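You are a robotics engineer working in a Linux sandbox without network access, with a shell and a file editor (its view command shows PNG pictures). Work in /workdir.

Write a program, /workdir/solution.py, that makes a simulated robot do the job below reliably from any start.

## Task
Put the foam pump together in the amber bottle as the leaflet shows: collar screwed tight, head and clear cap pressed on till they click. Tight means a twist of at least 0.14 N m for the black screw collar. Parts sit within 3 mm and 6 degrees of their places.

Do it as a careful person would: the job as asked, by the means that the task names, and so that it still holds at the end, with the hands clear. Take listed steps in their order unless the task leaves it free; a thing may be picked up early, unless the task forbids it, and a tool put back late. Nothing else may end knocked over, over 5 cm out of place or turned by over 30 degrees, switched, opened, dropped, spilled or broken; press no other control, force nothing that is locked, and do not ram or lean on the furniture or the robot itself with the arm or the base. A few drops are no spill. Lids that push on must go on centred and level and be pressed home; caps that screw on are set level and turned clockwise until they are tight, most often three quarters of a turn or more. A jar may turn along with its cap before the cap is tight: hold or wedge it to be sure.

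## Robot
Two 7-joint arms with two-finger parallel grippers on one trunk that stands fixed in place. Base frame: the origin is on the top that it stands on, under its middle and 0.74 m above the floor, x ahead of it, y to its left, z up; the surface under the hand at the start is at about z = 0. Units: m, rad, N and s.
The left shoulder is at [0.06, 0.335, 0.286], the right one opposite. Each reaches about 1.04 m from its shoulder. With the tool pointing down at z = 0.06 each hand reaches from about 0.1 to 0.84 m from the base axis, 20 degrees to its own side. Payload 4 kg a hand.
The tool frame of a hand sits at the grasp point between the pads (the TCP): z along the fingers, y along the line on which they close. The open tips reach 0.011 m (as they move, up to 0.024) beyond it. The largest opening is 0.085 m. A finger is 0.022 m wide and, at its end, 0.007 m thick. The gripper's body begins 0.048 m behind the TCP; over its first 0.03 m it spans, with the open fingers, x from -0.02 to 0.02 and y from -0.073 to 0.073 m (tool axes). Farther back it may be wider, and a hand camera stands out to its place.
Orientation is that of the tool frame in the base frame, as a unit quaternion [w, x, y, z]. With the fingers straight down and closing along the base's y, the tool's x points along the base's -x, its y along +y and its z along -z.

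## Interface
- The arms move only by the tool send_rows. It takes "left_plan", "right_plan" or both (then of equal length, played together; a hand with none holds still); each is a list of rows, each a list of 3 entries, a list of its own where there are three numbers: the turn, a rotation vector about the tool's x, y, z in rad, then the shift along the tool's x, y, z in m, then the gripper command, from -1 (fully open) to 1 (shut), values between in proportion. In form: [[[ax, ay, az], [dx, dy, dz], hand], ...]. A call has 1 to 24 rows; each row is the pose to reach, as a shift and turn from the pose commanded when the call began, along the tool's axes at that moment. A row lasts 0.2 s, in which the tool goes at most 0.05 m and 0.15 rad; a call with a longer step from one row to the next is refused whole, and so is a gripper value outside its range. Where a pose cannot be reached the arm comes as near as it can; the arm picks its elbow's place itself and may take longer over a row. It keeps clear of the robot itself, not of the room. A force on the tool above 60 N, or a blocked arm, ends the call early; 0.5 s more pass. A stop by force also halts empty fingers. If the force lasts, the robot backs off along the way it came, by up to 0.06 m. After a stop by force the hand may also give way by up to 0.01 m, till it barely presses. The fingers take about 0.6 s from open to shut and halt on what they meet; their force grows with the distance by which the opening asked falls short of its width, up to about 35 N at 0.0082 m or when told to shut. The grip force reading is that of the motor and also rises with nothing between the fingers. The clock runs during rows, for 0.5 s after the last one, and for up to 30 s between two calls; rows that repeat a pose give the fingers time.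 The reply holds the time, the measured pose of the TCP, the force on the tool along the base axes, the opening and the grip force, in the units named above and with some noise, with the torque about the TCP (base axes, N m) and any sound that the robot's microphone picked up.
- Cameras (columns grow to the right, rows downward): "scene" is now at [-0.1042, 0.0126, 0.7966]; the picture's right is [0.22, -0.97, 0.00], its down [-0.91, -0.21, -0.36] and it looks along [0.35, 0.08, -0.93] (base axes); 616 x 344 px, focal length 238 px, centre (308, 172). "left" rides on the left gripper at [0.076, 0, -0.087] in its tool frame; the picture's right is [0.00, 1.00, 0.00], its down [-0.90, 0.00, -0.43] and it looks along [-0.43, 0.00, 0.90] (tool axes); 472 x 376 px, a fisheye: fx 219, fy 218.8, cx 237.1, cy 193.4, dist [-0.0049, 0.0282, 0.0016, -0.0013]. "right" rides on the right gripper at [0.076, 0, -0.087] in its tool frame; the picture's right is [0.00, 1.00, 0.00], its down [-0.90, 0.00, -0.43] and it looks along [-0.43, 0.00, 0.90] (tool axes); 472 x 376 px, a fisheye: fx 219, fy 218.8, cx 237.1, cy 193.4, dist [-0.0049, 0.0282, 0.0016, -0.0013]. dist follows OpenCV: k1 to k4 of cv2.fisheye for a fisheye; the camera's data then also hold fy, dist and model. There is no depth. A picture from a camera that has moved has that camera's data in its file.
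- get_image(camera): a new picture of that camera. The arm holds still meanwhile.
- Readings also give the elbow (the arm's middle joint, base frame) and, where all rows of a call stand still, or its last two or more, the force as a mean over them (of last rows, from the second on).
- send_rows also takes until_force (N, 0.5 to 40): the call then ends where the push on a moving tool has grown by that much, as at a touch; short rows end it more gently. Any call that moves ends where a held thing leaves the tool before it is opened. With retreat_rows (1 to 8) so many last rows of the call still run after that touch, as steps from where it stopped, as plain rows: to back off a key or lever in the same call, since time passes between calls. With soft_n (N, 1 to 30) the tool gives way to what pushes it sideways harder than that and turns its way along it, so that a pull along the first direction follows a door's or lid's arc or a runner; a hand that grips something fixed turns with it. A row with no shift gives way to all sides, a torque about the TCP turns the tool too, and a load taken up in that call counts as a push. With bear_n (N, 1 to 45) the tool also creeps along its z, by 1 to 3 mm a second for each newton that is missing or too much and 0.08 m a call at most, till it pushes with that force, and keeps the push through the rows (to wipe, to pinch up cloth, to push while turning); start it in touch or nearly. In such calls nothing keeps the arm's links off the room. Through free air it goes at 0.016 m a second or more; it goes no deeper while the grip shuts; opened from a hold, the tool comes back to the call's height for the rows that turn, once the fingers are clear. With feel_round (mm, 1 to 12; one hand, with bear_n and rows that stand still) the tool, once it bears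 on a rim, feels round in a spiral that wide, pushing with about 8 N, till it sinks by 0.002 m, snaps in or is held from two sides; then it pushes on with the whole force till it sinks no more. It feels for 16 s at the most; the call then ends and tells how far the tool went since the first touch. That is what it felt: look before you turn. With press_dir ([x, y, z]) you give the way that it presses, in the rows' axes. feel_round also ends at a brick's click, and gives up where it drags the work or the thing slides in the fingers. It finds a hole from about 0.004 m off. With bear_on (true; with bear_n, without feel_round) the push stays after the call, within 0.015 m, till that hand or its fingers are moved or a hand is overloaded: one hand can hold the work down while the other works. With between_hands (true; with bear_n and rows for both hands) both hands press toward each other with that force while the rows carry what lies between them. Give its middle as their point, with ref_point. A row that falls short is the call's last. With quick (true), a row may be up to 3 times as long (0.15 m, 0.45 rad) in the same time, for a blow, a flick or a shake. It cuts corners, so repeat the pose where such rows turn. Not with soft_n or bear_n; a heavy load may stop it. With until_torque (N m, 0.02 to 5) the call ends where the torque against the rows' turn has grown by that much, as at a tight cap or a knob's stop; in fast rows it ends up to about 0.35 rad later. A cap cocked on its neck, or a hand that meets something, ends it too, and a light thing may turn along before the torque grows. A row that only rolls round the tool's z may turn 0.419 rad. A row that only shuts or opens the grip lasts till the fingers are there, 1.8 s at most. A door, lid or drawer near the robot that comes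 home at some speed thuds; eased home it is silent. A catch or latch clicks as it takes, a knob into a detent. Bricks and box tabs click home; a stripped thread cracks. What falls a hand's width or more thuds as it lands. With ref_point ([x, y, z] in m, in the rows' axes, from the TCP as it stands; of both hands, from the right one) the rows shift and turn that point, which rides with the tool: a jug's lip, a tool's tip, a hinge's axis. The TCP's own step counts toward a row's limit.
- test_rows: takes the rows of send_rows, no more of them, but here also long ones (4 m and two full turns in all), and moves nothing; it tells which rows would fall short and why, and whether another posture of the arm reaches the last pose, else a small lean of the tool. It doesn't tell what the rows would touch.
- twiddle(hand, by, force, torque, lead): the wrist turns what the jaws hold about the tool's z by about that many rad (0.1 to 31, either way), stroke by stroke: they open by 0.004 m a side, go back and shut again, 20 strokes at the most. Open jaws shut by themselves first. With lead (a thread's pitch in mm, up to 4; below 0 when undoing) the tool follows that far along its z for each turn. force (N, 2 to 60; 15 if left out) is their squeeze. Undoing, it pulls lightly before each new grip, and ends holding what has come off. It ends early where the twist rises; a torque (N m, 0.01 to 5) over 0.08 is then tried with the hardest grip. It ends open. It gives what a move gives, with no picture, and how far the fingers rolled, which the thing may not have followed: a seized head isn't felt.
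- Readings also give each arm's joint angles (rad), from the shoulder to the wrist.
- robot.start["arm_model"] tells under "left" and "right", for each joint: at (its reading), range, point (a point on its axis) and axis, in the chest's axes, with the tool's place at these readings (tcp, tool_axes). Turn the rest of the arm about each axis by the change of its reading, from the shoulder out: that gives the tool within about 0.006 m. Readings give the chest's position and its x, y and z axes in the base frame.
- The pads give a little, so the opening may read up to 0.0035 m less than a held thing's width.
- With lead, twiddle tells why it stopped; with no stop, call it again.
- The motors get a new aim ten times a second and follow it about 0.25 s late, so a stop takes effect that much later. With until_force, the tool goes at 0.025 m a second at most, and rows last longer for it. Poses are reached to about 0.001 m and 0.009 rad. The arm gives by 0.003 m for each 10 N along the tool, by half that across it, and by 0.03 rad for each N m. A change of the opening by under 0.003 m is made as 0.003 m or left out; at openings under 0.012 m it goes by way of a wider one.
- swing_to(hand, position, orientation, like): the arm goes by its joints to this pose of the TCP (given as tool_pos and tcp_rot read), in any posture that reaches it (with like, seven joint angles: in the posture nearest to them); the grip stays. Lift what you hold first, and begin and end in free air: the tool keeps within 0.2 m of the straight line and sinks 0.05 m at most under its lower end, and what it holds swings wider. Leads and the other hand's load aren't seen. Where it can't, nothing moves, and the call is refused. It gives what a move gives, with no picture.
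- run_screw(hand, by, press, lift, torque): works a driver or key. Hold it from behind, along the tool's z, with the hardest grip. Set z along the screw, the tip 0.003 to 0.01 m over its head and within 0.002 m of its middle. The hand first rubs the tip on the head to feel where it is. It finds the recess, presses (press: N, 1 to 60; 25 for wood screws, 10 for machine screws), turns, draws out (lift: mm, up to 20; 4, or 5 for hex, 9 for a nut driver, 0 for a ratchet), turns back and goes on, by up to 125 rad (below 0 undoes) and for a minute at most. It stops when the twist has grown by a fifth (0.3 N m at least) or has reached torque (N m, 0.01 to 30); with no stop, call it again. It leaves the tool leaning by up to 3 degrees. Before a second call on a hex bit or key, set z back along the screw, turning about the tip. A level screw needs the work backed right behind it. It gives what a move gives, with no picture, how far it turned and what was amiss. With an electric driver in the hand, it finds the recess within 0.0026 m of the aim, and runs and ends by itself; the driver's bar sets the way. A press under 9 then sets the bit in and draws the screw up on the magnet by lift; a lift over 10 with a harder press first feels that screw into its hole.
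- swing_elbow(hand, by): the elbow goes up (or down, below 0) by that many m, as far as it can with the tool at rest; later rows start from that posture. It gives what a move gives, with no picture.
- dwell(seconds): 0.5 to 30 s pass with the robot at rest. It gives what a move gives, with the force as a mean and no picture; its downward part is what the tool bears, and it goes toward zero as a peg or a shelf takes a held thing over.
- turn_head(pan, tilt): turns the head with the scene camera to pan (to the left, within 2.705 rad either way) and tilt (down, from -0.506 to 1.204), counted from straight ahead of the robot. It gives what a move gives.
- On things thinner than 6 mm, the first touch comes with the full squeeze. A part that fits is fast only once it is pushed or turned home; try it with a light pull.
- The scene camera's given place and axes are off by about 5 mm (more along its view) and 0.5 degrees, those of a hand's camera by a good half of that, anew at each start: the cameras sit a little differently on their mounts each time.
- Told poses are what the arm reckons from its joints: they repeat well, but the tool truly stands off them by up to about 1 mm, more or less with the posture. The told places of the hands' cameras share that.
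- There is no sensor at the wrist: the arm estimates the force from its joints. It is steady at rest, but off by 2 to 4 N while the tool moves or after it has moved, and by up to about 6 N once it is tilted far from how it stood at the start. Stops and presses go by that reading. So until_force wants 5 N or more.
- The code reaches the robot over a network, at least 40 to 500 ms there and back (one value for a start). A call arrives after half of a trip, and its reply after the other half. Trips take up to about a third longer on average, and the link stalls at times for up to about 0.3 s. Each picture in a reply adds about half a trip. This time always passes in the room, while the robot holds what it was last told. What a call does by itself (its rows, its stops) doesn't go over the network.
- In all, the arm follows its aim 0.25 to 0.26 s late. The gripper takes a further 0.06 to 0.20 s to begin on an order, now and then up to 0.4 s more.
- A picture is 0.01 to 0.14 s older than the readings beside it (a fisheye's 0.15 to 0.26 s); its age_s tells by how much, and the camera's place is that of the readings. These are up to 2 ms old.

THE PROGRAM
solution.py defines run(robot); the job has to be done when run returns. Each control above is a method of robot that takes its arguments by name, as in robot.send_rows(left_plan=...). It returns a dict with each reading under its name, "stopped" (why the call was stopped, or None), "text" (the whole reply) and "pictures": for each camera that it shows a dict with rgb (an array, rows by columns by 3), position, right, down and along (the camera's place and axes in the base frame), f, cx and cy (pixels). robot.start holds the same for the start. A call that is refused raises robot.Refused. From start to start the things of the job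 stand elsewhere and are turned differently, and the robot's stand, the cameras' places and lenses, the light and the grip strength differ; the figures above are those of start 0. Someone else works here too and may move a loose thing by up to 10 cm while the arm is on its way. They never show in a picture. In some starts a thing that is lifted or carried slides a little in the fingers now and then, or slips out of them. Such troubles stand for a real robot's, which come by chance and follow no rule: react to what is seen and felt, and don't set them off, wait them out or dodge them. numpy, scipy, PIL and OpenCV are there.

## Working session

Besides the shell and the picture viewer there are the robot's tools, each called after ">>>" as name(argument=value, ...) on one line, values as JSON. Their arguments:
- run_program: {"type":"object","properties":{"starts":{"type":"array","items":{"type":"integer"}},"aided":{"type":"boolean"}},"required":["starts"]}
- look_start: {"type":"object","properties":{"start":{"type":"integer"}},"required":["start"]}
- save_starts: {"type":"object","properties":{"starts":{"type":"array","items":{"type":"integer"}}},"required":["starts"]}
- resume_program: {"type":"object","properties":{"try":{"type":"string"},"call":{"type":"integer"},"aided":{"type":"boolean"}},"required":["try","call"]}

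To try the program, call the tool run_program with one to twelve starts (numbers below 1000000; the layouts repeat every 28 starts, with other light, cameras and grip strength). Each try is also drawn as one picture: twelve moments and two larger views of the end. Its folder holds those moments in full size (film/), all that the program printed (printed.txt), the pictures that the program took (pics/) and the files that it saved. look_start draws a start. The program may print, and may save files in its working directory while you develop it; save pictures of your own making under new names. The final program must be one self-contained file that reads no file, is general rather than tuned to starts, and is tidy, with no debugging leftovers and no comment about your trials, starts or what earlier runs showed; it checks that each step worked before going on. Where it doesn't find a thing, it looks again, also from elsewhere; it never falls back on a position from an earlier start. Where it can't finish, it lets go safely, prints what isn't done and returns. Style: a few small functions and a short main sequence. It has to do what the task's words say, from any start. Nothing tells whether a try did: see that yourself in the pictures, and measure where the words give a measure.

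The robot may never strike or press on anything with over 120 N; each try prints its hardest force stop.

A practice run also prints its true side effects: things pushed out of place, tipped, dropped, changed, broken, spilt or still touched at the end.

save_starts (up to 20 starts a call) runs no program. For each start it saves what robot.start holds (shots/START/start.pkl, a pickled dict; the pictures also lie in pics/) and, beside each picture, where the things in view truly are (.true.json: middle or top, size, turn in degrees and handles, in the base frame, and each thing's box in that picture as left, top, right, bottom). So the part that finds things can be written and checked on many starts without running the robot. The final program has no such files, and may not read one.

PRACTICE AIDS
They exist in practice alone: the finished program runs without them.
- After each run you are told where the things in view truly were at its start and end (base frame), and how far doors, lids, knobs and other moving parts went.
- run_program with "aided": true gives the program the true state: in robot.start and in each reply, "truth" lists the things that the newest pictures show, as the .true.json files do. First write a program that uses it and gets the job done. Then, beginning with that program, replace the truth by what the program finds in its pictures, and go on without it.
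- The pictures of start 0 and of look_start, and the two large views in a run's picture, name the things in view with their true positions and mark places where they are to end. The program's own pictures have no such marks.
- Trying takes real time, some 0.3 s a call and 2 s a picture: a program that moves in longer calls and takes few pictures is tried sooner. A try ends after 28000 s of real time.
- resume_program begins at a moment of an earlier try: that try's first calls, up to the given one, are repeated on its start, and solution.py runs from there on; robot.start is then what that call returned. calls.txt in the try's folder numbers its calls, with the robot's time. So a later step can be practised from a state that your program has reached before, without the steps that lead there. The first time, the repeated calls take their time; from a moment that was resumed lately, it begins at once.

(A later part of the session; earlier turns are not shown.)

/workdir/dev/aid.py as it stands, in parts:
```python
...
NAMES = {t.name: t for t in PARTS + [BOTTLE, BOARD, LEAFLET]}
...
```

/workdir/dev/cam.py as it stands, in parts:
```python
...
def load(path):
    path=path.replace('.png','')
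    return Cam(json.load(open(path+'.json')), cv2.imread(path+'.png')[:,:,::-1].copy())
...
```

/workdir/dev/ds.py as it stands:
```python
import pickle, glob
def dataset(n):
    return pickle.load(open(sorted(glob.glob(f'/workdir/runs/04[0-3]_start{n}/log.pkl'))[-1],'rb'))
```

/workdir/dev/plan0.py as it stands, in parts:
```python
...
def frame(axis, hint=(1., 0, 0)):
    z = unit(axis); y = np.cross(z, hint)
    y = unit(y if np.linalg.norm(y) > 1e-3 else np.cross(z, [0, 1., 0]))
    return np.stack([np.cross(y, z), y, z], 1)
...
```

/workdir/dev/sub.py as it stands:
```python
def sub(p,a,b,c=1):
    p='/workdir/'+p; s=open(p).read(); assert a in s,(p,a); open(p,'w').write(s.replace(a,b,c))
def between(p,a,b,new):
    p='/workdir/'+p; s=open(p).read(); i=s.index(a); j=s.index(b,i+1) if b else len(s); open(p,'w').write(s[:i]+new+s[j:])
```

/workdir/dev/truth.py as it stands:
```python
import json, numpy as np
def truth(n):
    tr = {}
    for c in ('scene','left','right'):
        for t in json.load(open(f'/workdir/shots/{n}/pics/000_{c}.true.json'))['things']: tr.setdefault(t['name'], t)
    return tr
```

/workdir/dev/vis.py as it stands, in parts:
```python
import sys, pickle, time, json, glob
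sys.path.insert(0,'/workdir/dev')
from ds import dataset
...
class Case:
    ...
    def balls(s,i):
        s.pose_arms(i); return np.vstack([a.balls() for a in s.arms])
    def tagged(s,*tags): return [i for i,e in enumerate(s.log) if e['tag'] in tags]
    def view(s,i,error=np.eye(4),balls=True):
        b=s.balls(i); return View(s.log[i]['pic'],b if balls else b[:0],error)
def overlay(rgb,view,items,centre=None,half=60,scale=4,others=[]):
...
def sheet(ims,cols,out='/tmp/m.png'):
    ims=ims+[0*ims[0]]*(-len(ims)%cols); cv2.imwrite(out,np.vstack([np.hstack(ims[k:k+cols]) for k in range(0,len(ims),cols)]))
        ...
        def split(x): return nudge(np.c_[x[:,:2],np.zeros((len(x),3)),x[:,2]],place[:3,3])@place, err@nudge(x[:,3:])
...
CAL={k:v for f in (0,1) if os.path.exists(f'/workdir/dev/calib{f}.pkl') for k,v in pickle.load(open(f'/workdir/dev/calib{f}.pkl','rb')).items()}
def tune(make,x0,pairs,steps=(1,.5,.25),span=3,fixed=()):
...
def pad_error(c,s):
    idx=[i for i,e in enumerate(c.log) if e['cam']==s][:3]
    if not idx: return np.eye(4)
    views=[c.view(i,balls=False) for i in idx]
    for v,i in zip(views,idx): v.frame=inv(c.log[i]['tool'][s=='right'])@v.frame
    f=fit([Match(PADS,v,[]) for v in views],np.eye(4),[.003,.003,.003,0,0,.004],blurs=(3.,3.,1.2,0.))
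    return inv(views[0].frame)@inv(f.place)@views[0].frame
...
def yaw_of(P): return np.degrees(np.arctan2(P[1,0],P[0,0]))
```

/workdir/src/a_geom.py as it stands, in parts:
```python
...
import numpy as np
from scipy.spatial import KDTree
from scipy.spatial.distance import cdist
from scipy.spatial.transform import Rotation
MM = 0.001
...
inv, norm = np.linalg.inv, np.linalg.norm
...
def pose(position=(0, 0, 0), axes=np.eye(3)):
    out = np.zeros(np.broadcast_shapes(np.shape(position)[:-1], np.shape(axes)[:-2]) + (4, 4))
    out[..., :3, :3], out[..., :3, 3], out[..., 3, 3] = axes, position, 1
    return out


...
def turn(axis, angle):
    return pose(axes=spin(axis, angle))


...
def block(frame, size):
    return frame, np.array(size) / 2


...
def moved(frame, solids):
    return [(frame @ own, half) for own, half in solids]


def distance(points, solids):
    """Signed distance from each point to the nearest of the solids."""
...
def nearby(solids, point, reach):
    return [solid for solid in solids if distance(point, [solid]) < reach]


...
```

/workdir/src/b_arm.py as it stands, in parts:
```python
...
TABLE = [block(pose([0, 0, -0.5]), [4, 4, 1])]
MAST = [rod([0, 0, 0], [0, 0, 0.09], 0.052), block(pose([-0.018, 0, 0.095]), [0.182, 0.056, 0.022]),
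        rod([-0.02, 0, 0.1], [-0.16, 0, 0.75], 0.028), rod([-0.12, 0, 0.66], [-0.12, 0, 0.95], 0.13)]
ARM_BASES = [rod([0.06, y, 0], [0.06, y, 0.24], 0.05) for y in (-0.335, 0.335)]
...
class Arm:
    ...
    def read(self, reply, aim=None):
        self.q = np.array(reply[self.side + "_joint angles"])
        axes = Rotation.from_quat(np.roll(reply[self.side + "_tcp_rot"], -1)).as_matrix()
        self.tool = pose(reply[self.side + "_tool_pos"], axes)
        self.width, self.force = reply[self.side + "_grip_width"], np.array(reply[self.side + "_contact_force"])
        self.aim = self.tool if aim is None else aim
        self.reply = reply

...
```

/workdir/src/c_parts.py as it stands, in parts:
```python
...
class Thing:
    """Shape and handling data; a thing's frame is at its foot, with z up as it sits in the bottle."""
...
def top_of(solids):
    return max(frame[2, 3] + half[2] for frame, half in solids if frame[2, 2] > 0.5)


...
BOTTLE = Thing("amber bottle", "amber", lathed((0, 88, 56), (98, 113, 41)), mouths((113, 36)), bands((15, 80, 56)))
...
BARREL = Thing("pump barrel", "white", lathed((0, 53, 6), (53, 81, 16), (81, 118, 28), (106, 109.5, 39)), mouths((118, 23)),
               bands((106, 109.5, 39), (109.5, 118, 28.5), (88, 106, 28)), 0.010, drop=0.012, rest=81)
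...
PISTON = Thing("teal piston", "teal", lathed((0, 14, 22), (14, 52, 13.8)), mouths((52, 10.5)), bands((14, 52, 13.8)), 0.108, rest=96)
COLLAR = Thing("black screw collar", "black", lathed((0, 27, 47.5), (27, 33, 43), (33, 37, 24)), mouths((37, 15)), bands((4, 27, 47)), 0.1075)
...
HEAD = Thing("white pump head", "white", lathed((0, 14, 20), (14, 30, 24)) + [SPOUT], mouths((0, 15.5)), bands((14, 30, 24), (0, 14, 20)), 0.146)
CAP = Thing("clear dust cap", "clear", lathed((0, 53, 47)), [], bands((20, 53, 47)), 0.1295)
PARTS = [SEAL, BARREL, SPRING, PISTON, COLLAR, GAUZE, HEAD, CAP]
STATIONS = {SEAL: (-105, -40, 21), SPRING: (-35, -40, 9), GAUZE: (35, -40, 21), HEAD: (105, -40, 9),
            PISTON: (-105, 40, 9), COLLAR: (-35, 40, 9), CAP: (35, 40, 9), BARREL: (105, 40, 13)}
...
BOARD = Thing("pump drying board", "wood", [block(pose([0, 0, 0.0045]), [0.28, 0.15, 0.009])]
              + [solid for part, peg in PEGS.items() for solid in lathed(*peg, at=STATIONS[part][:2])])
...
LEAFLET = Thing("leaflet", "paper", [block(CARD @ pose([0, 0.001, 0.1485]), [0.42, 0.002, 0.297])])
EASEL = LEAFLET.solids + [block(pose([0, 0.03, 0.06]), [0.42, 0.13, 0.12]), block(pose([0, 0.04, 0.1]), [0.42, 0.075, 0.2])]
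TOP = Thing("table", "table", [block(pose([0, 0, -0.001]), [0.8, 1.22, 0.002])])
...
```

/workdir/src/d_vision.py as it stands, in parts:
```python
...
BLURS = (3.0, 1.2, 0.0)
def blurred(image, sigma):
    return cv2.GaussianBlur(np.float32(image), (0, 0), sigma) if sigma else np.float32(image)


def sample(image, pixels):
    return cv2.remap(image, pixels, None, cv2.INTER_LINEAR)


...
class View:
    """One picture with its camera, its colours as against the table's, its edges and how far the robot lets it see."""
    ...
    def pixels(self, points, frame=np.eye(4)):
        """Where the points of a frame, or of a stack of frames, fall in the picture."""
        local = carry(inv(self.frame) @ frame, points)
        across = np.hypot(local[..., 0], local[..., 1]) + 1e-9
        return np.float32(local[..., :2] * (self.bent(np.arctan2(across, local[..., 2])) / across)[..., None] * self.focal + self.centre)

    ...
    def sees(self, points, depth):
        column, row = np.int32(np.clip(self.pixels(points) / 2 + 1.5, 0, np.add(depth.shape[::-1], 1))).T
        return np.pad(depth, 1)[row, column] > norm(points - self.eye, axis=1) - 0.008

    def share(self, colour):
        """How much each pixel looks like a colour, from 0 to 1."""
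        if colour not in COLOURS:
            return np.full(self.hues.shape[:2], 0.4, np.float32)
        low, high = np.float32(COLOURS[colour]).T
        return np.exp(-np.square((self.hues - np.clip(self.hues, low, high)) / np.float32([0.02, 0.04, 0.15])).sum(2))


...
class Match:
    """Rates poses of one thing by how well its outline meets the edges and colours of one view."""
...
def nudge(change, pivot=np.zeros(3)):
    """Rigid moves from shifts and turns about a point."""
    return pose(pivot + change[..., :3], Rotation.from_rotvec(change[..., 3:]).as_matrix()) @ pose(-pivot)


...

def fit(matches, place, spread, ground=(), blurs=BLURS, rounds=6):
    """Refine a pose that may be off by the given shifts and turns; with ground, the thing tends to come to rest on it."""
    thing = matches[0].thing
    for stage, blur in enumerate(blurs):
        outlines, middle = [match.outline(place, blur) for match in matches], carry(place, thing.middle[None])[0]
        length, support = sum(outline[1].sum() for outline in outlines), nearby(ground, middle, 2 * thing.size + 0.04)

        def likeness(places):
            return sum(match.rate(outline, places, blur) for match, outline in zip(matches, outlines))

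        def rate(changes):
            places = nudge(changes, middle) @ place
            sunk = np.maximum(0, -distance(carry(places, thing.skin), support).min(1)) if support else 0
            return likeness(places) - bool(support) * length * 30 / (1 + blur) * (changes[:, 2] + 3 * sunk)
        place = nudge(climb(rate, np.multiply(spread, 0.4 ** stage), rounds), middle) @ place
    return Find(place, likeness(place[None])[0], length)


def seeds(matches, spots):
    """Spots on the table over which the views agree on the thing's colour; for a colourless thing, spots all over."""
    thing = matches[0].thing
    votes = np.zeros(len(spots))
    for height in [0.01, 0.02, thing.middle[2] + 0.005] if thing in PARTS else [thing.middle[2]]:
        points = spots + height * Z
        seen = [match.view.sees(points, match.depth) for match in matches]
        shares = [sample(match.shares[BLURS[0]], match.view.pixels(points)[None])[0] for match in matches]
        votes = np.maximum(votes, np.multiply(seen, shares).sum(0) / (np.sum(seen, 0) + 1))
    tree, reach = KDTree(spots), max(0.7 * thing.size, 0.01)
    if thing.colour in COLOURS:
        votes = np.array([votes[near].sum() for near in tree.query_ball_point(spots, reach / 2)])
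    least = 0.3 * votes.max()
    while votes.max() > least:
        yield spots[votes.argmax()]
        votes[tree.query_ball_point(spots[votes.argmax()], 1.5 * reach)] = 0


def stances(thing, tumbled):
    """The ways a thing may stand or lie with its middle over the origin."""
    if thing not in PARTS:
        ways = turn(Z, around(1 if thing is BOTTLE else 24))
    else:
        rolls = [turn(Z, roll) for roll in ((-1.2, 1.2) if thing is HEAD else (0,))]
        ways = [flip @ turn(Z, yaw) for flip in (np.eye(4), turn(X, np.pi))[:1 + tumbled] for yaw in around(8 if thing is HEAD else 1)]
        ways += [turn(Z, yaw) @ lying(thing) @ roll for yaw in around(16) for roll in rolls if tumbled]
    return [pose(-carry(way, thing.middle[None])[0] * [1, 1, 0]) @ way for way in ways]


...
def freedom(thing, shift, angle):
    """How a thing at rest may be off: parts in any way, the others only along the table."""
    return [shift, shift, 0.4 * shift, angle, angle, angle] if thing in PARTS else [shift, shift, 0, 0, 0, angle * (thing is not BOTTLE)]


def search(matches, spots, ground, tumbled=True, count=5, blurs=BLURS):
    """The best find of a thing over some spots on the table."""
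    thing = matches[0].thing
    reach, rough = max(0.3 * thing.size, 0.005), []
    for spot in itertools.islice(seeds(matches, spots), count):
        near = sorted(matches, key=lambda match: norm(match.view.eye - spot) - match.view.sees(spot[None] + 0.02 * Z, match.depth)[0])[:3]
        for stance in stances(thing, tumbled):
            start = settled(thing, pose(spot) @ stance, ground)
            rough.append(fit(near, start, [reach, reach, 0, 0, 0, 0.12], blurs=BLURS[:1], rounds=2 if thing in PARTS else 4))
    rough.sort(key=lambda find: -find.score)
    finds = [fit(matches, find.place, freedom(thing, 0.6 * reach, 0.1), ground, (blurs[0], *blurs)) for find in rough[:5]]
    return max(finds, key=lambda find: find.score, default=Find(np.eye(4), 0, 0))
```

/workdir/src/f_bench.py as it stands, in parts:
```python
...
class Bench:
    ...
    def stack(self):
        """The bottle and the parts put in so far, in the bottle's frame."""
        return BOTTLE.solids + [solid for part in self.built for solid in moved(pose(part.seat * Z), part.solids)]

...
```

View /tmp/m.png

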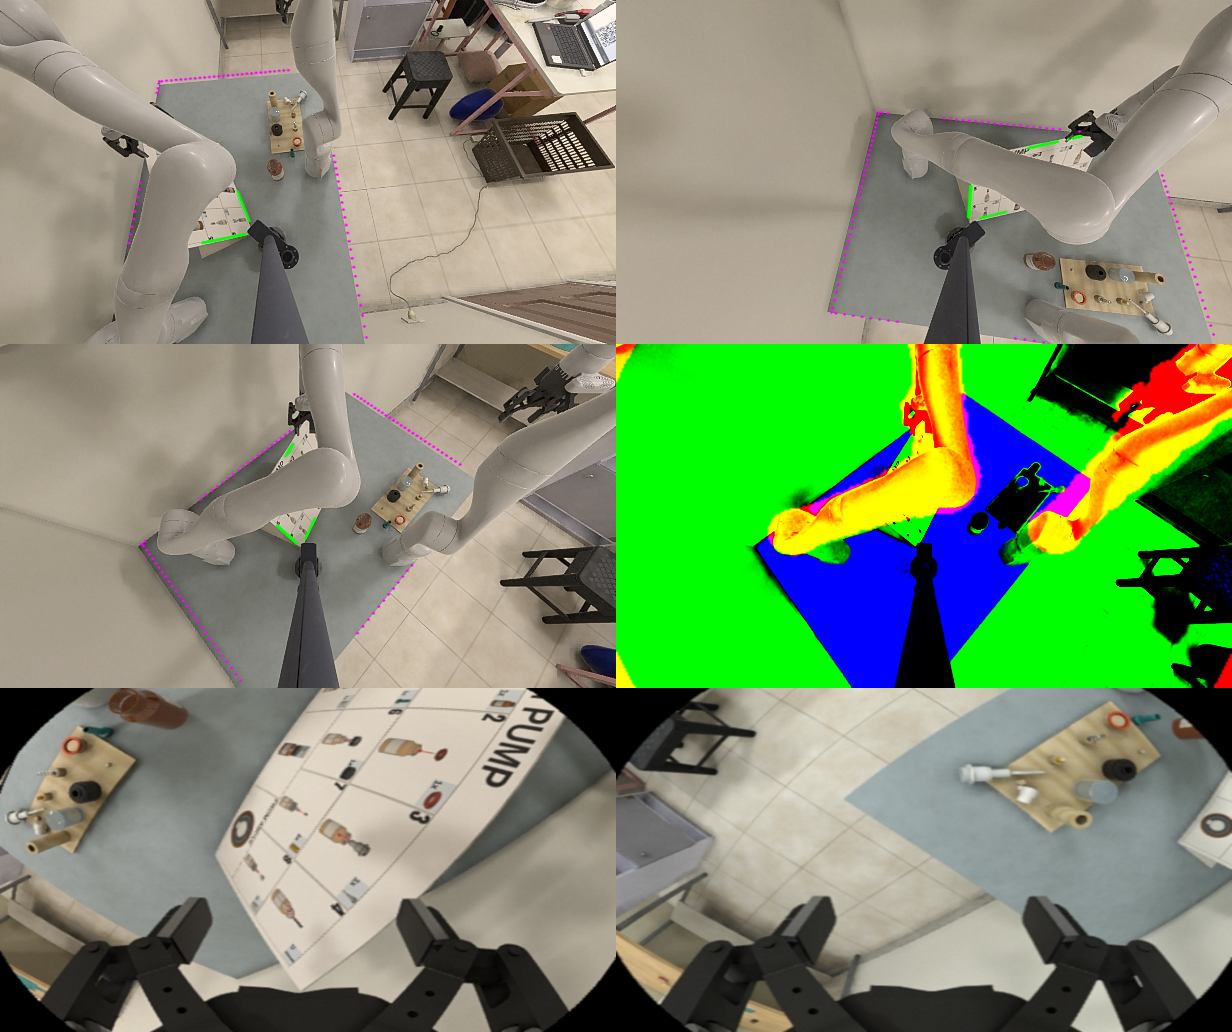

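```bash
cd /workdir && cat > /tmp/e.py <<'EOF'
import sys; sys.path.insert(0,'/workdir/dev')
from sub import *
between('src/d_vision.py','def seeds','def stances','''def seeds(matches, centre, radius, ground):
    """Spots on the ground over which the views agree on the thing's colour; for a colourless thing, spots all over."""
    thing = matches[0].thing
    steps = np.arange(-radius, radius, max(thing.size / 15, 0.003))
    spots = np.stack(np.meshgrid(centre[0] + steps, centre[1] + steps, [0]), -1).reshape(-1, 3)
    votes = np.zeros(len(spots))
    for height in [0.01, 0.02, thing.middle[2] + 0.005] if thing in PARTS else [thing.middle[2]]:
        points = spots + height * Z
        seen = [match.view.sees(points, match.depth) for match in matches]
        shares = [sample(match.shares[BLURS[1]], match.view.pixels(points).reshape(len(steps), -1, 2)).ravel() for match in matches]
        votes = np.maximum(votes, np.multiply(seen, shares).sum(0) / (np.sum(seen, 0) + 1))
    allowed = (distance(spots, ground) < 0.002) & (norm((spots - centre)[:, :2], axis=1) < radius)
    votes = allowed * blurred((votes * allowed).reshape(len(steps), -1), 0.5 * thing.size / (steps[1] - steps[0])).ravel()
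    least = 0.25 * votes.max()
    while votes.max() > least:
        spot = spots[votes.argmax()]
        votes[norm(spots - spot, axis=1) < max(thing.size, 0.015)] = 0
        yield spot


''')
sub('src/d_vision.py','def search(matches, spots, ground,','def search(matches, centre, radius, ground,')
sub('src/d_vision.py','seeds(matches, spots)','seeds(matches, centre, radius, ground)')
sub('src/d_vision.py','over some spots on the table','on the ground within a circle')
sub('src/d_vision.py','nearby(ground, middle, 2 * thing.size + 0.04)','nearby(ground, middle, 2 * thing.size + 0.04) * (thing in PARTS)')
sub('src/d_vision.py','ground=(), blurs','ground=[], blurs')
sub('src/a_geom.py','from scipy.spatial import KDTree\n','')
EOF
python3 /tmp/e.py
cat > dev/tscene.py <<'EOF'
exec(open('/workdir/dev/vis.py').read())
for n in map(int,sys.argv[1:]):
    c=Case(n); t0=time.time(); views=[c.view(i) for i in c.tagged('room')]+[View(c.d['pics'][s],c.balls(0)) for s in ('left','right')]; others=MAST[:3]+ARM_BASES; s=f'{n:2d}'
    ground=TABLE
    for th,true in ((TOP,c.table[0]),(LEAFLET,c.true[LEAFLET]),(BOARD,c.true[BOARD]),(BOTTLE,c.true[BOTTLE])):
        f=search([Match(th,v,others) for v in (views if th in (LEAFLET,) else views[:3])],np.array([.2,0,0]),.8,ground,count=2 if th is TOP else 5,blurs=BLURS[:2])
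        d=(f.place[:2,3]-true[:2,3])*1000; dy=(yaw_of(f.place)-yaw_of(true)+90)%180-90 if th in (TOP,BOARD) else (yaw_of(f.place)-yaw_of(true)+180)%360-180
        s+=' | %s %4.0f %4.0f %4.0f q%.2f'%(th.name[:5],*d,dy*(th is not BOTTLE),f.quality)
        if th is TOP: ground=moved(f.place,TOP.solids)
        else: others=others+moved(f.place,EASEL if th is LEAFLET else th.solids)
    print(s,round(time.time()-t0,1),flush=True)
EOF
cat > dev/par.sh <<'EOF'
#!/bin/bash
# dev/par.sh script [starts...]
export OMP_NUM_THREADS=1 OPENBLAS_NUM_THREADS=1; s=$1; shift; a=(${@:-$(seq 0 27)}); e=(); o=()
for i in "${!a[@]}"; do if ((i%2)); then o+=(${a[i]}); else e+=(${a[i]}); fi; done
python3 $s ${e[@]} > /tmp/a.txt & python3 $s ${o[@]} > /tmp/b.txt; wait; sort -s -n -k1,1 /tmp/a.txt /tmp/b.txt
EOF
chmod +x dev/par.sh; dev/par.sh dev/tscene.py
```

```text
 0 | table    0    4    0 q0.86 | leafl   17   -0   -0 q0.59 | pump    10   -2   -0 q0.33 | amber    2   -1    0 q0.39 7.5
 1 | table   -7   10    0 q0.87 | leafl    4   -1    0 q0.59 | pump     0    2   -0 q0.35 | amber   -5    1    0 q0.41 7.3
 2 | table   -4    1   -0 q0.63 | leafl    1   -1    1 q0.61 | pump    -1   -6   -0 q0.43 | amber   -5   -7    0 q0.36 7.6
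 3 | table   -2    6    0 q0.94 | leafl   16    7   -1 q0.52 | pump     6   -1   -0 q0.36 | amber   -0   -1    0 q0.41 7.1
 4 | table   -8   14   -0 q1.12 | leafl    8   13   -0 q0.74 | pump     3  -10    0 q0.28 | amber   -5   -1    0 q0.39 6.6
 5 | table  -11   14   -0 q0.96 | leafl   10    5   -2 q0.62 | pump    -2  -10   -0 q0.34 | amber   -6   -5    0 q0.31 6.9
 6 | table   -9    6    0 q0.69 | leafl   14    6   -1 q0.51 | pump    -1   -3   -0 q0.28 | amber   -9   -5    0 q0.39 7.4
 7 | table   -5    6   -0 q0.78 | leafl   15   -4    0 q0.66 | pump     1   -3    0 q0.49 | amber   -6   -5    0 q0.40 7.6
 8 | table  -10   13    0 q0.81 | leafl   12   -3    0 q0.59 | pump    -2    3   -0 q0.33 | amber   -8    1    0 q0.37 7.5
 9 | table   -6   28   -0 q0.92 | leafl   13   17   -0 q0.55 | pump     4    5    0 q0.21 | amber   -7    9    0 q0.27 6.6
10 | table   -8   11   -1 q0.92 | leafl    5    7   -1 q0.80 | pump    -1   -7   -0 q0.33 | amber   -9   -1    0 q0.32 6.5
11 | table  -11   12   -0 q0.89 | leafl  204 -562   81 q0.37 | pump    -2  -11   -0 q0.17 | amber   -9   -2    0 q0.31 5.8
12 | table   -4    6   -1 q0.98 | leafl    9    5   -1 q0.61 | pump     6  -13    1 q0.34 | amber    0   -7    0 q0.36 6.6
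13 | table   10   11   -1 q0.59 | leafl   15    6    0 q0.64 | pump    14    6   -1 q0.19 | amber    8   -1    0 q0.14 7.5
14 | table   -1   19    1 q0.77 | leafl   19    5    0 q0.48 | pump     8    7   -1 q0.22 | amber   -2    3    0 q0.32 7.5
15 | table   -9   22    0 q1.04 | leafl   10   15   -0 q0.65 | pump     5   -1    0 q0.33 | amber   -5    2    0 q0.31 6.5
16 | table   -7   -0   -0 q0.83 | leafl    2   -4   -1 q0.54 | pump    -1   -6   -0 q0.47 | amber   -7   -6    0 q0.37 8.0
17 | table   -4    4   -0 q0.90 | leafl    4   -2   -0 q0.54 | pump     3   -3   -0 q0.51 | amber   -1   -3    0 q0.42 7.6
18 | table    2    9   -0 q0.72 | leafl   14   -0   -0 q0.55 | pump     8    1   -0 q0.30 | amber    2   -3    0 q0.31 7.4
19 | table   -6    4   -0 q0.83 | leafl   12   -2    0 q0.64 | pump    -1   -3   -1 q0.34 | amber   -7   -4    0 q0.40 6.8
20 | table   -3   11    0 q0.93 | leafl   13    1   -0 q0.68 | pump     6    3   -0 q0.32 | amber   -2    1    0 q0.40 7.7
21 | table   -8    5   -0 q0.82 | leafl   -2   -1   -0 q0.62 | pump    -2   -1    0 q0.36 | amber   -9   -2    0 q0.39 7.1
22 | table   -9    5    0 q0.73 | leafl   16    5   -0 q0.64 | pump     3   -2    1 q0.41 | amber   -7    0    0 q0.36 7.5
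23 | table   -1   -0   -0 q0.82 | leafl   15   -1   -0 q0.63 | pump     5   -5   -1 q0.39 | amber    1   -3    0 q0.42 7.2
24 | table    8    1   -1 q0.75 | leafl   18    5   -1 q0.51 | pump    14    2   -2 q0.29 | amber    8   -3    0 q0.27 7.1
25 | table   -7   11    1 q0.74 | leafl   16    5    0 q0.52 | pump     2    2    1 q0.34 | amber   -6   -0    0 q0.41 7.6
26 | table   -6    7    0 q0.94 | leafl   19   -0   -0 q0.64 | pump     2   -0   -0 q0.32 | amber   -4    1    0 q0.39 7.1
27 | table    6   26    1 q0.58 | leafl   11    1   -0 q0.53 | pump    16   13   -1 q0.19 | amber    5    6    0 q0.20 7.2
```

```bash
cd /workdir && cat > dev/t.py <<'EOF'
exec(open('/workdir/dev/vis.py').read())
c=Case(11); views=[c.view(i) for i in c.tagged('room')]+[View(c.d['pics'][s],c.balls(0)) for s in ('left','right')]; others=MAST[:3]+ARM_BASES
ms=[Match(LEAFLET,v,others) for v in views]; g=moved(c.table[0],TOP.solids)
f=fit(ms,c.true[LEAFLET],freedom(LEAFLET,.01,.03),blurs=(3,1.2)); print(f.score,f.length,c.true[LEAFLET][:2,3])
f2=search(ms,np.array([.2,0,0]),.8,g,blurs=BLURS[:2]); print(f2.score,f2.length)
print(list(seeds(ms,np.array([.2,0,0]),.8,g)))
pics=[c.log[i]['pic']['rgb'] for i in c.tagged('room')]+[c.d['pics'][s]['rgb'] for s in ('left','right')]
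sheet([cv2.resize(overlay(p,v,[(LEAFLET,f.place),(LEAFLET,f2.place)],scale=1,others=others),(500,344)) for p,v in zip(pics,views)]+[cv2.resize(np.uint8(np.dstack([views[3].share('paper')]*3)*255),(500,344))],3)
EOF
python3 dev/t.py
```

```text
1104.6456067253416 1514.8668181443663 [0.308 0.025]
420.4476811972446 1385.784061528526
[array([ 0.73 , -0.282,  0.   ]), array([0.464, 0.096, 0.   ]), array([ 0.604, -0.45 ,  0.   ]), array([ 0.632, -0.03 ,  0.   ]), array([0.352, 0.278, 0.   ]), array([0.254, 0.082, 0.   ]), array([ 0.436, -0.576,  0.   ]), array([ 0.842, -0.1  ,  0.   ]), array([ 0.436, -0.114,  0.   ]), array([0.226, 0.446, 0.   ]), array([0.058, 0.572, 0.   ]), array([ 0.408, -0.366,  0.   ]), array([0.044, 0.068, 0.   ])]
```

View /tmp/m.png

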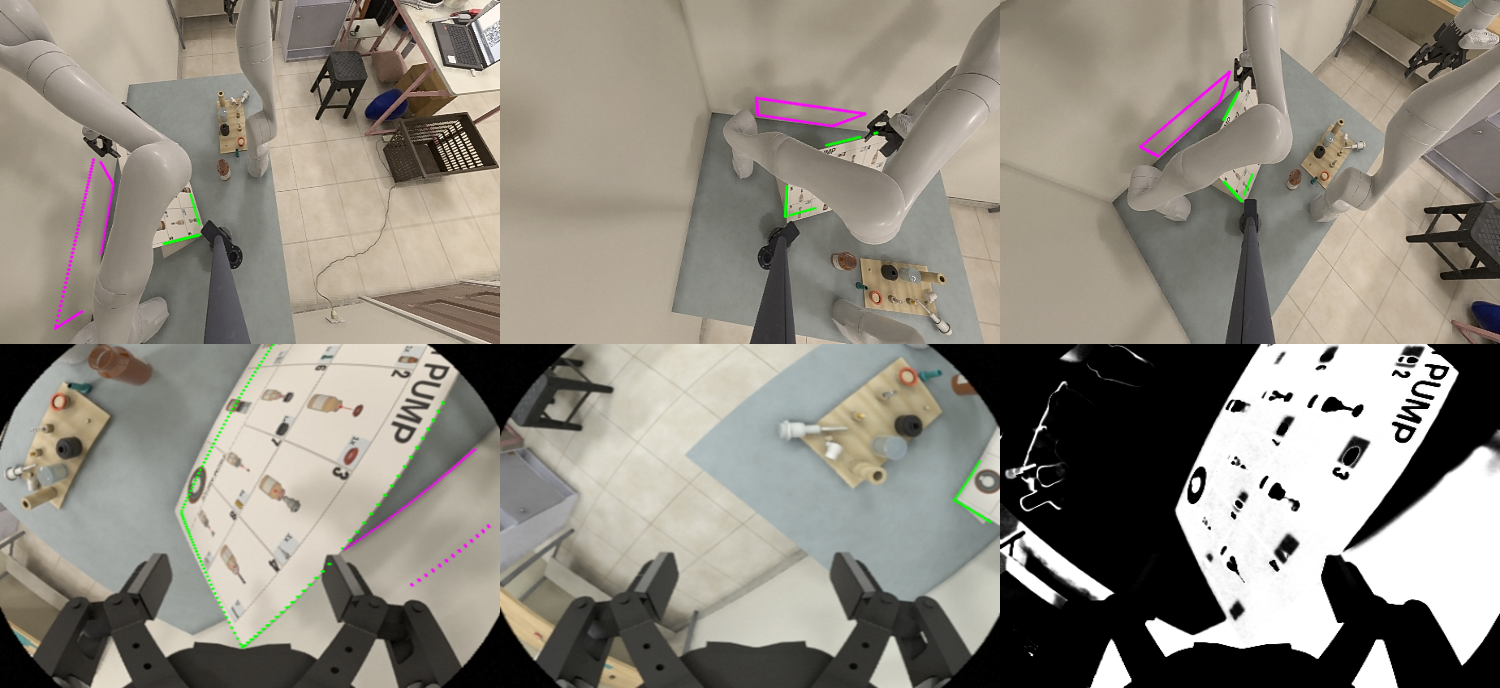

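```bash
cd /workdir && python3 - <<'EOF'
import sys; sys.path.insert(0,'/workdir/dev')
from sub import *
sub('src/d_vision.py','if thing in PARTS else [thing.middle[2]]:','if thing in PARTS else [min(thing.middle[2], 0.05)]:')
EOF
cat > dev/t.py <<'EOF'
exec(open('/workdir/dev/vis.py').read())
pairs=[]
for n in (0,1,2,3,11,14,16,17,22,25,27):
    c=Case(n)
    for s in ('left','right'):
        if (n,s) not in CAL: continue
        E=CAL[n,s][1]
        for pic,b in [(c.d['pics'][s],c.balls(0))]+[(c.log[i]['pic'],c.balls(i)) for i in c.tagged('amber bottle') if c.log[i]['cam']==s]:
            pairs.append((Match(LEAFLET,View(pic,b,E),MAST[:3]+ARM_BASES),c.true[LEAFLET]))
def mk(x): return Thing('l','paper',[block(pose([0,x[0]*MM,0])@turn(X,np.radians(-x[1]))@pose([0,.001,x[2]/2000]),[x[3]*MM,.002,x[2]*MM])])
for x0 in ([-96.5,27,297,420],[-96.5,33,315,420],[-96.5,30,305,420]):
    print(tune(mk,x0,pairs,steps=(2,1,.5,.5)))
EOF
python3 dev/t.py
```

```text
(array([-94. ,  29. , 304.5, 423. ]), np.float64(197.4645132145631), np.float64(59.70052720211012))
(array([-94.5,  29. , 317.5, 422.5]), np.float64(125.22149432295221), np.float64(36.935524378843276))
(array([-96.5,  29.5, 306. , 421.5]), np.float64(176.03988010036846), np.float64(149.6625291092918))
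```

```bash
cd /workdir && python3 - <<'EOF'
import sys; sys.path.insert(0,'/workdir/dev')
from sub import *
between('src/c_parts.py','CARD = ','EASEL = ','''LEAFLET = Thing("leaflet", "paper", [block(pose([0, -0.095, 0]) @ turn(X, -0.51) @ pose([0, 0.001, 0.152]), [0.421, 0.002, 0.304])])
''')
sub('src/c_parts.py','if frame[2, 2] > 0.5)','if frame[2, 2] > 0.5)')
EOF
dev/par.sh dev/tscene.py 11 0 4 13 24 26
cat > dev/tparts.py <<'EOF'
exec(open('/workdir/dev/vis.py').read())
def centre_of(th,P): return (P@[0.0035*(th is HEAD),0,th.height/2,1])[:3]
def err(c,th,f):
    t=c.truth.get(th)
    if not t: return '%s ?'%th.name
    d=(centre_of(th,f.place)-t['centre'])*1000; tilt=np.degrees(np.arccos(f.place[2,2]))
    return '%s %s%4.1f %4.1f %4.1f %3.0f q%.2f'%(th.name.split()[-1][:4],'!!' if norm(d)>4 or abs(tilt-t['tilt'])>8 else '',*d,tilt-t['tilt'],f.quality)
if __name__=='__main__':
  for n in map(int,sys.argv[1:]):
    c=Case(n); t0=time.time(); E={s:pad_error(c,s) for s in ('left','right')}
    views=[c.view(i,E[c.log[i]['cam']]) for i in c.tagged('survey')]; s=f'{n:2d}'
    others=MAST[:3]+ARM_BASES+moved(c.true[LEAFLET],EASEL); places={}
    ms=[Match(BOARD,v,others) for v in views]; start=nudge(np.array([.01,-.008,0,0,0,.02]),c.true[BOARD][:3,3])@c.true[BOARD]
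    fs=[fit(ms,start@turn(Z,a),freedom(BOARD,.008,.02),blurs=(3,3,1.2,0)) for a in (0,np.pi)]; s+=' board %.0f/%.0f'%(fs[0].score,fs[1].score)
    board=max(fs,key=lambda f:f.score).place; places[BOARD]=board
    ground=moved(c.table[0],TOP.solids)+moved(board,BOARD.solids); others+=moved(board,BOARD.solids)
    for th in (BOTTLE,COLLAR,PISTON,BARREL,HEAD,CAP):
        ms=[Match(th,v,others) for v in views]
        f=search(ms,board[:3,3],.33,ground,tumbled=th not in (CAP,COLLAR,BOTTLE),count=200 if th is CAP else 4)
        if th in STATIONS:
            g=fit(ms,board@pose(MM*np.array(STATIONS[th])),[.001,.001,0,.01,.01,0],blurs=BLURS[1:])
            if g.score>f.score: f=g
        s+=' | '+err(c,th,f); others+=moved(f.place,th.solids); places[th]=f.place
    pickle.dump(({k.name:v for k,v in places.items()},E),open(f'/tmp/found{n}.pkl','wb'))
    print(s,round(time.time()-t0),flush=True)
EOF
time dev/par.sh dev/tparts.py 22 2
```

```text
 0 | table    0    4    0 q0.86 | leafl    1    0    0 q0.78 | pump    10   -2   -0 q0.33 | amber    2   -1    0 q0.39 8.0
 4 | table   -8   14   -0 q1.12 | leafl   -1    1    0 q1.00 | pump     3  -10    0 q0.28 | amber   -5   -1    0 q0.40 7.1
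11 | table  -11   12   -0 q0.89 | leafl   -1   -2   -1 q0.94 | pump    -2  -11   -0 q0.17 | amber   -9   -2    0 q0.31 6.4
13 | table   10   11   -1 q0.59 | leafl    0    5    1 q0.68 | pump    14    6   -1 q0.19 | amber    8   -1    0 q0.14 8.4
24 | table    8    1   -1 q0.75 | leafl    2    2   -0 q0.59 | pump    15    2   -2 q0.29 | amber    9   -3    0 q0.27 7.6
26 | table   -7    7    0 q0.94 | leafl    3    3   -0 q0.89 | pump     2   -0   -0 q0.32 | amber   -4    1    0 q0.39 7.7
 2 board 2149/1205 | bott  0.4 -0.7 -0.5   0 q0.22 | coll  0.3  0.4 -2.1   4 q0.25 | pist -0.1 -0.0  0.0   0 q0.29 | barr !!146.7 337.0 -12.5  12 q0.05 | head !!-1.3  5.0 -1.7 -81 q0.16 | cap !! 7.6 -1.5 -14.3 -16 q0.03 11
22 board 2954/1626 | bott  0.9 -0.3 -0.5   0 q0.19 | coll  0.8 -0.7 -0.0  -1 q0.27 | pist  0.5 -0.3  0.0   0 q0.38 | barr !!69.2 233.9 -4.1   9 q0.12 | head !!138.4 33.4 -9.3  65 q0.06 | cap  0.3 -0.5 -0.5  -1 q0.28 13
real	0m12.862s
user	0m23.871s
sys	0m0.449s
```

```bash
cd /workdir && python3 - <<'EOF'
import sys; sys.path.insert(0,'/workdir/dev')
from sub import *
sub('src/d_vision.py','[0.01, 0.02, thing.middle[2] + 0.005] if','(0.01, 0.02, 0.03) if')
EOF
cat >> dev/vis.py <<'EOF'
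def setup(n,tags=('survey',)):
    c=Case(n); pl,E=pickle.load(open(f'/tmp/found{n}.pkl','rb')); pl={NAMES[k]:v for k,v in pl.items()}
    idx=c.tagged(*tags); views=[c.view(i,E[c.log[i]['cam']]) for i in idx]
    others=MAST[:3]+ARM_BASES+moved(c.true[LEAFLET],EASEL)+moved(pl[BOARD],BOARD.solids); ground=moved(c.table[0],TOP.solids)+moved(pl[BOARD],BOARD.solids)
    return c,pl,views,[c.log[i]['pic']['rgb'] for i in idx],others,ground
EOF
cat > dev/t.py <<'EOF'
exec(open('/workdir/dev/vis.py').read())
c,pl,views,pics,others,ground=setup(2)
ms=[Match(BARREL,v,others) for v in views]
print(c.truth[BARREL]['centre'],c.truth[HEAD]['centre'],np.array(list(itertools.islice(seeds(ms,pl[BOARD][:3,3],.33,ground),6))))
sheet([np.ascontiguousarray(p[:,:,::-1]) for p in pics[:3]]+[np.uint8(np.dstack([m.shares[0.],m.shares[0.],cv2.resize(np.float32(m.depth<8),(472,376))*.5+.5*m.shares[0.]])*255) for m in ms[:3]],3)
EOF
python3 dev/t.py
```

```text
[0.216, -0.225, 0.017] [0.099, -0.246, 0.011] [[ 0.353  0.096  0.   ]
 [ 0.188 -0.246  0.   ]
 [ 0.359  0.063  0.   ]
 [ 0.164 -0.393  0.   ]
 [ 0.137 -0.396  0.   ]
 [ 0.347  0.123  0.   ]]
```

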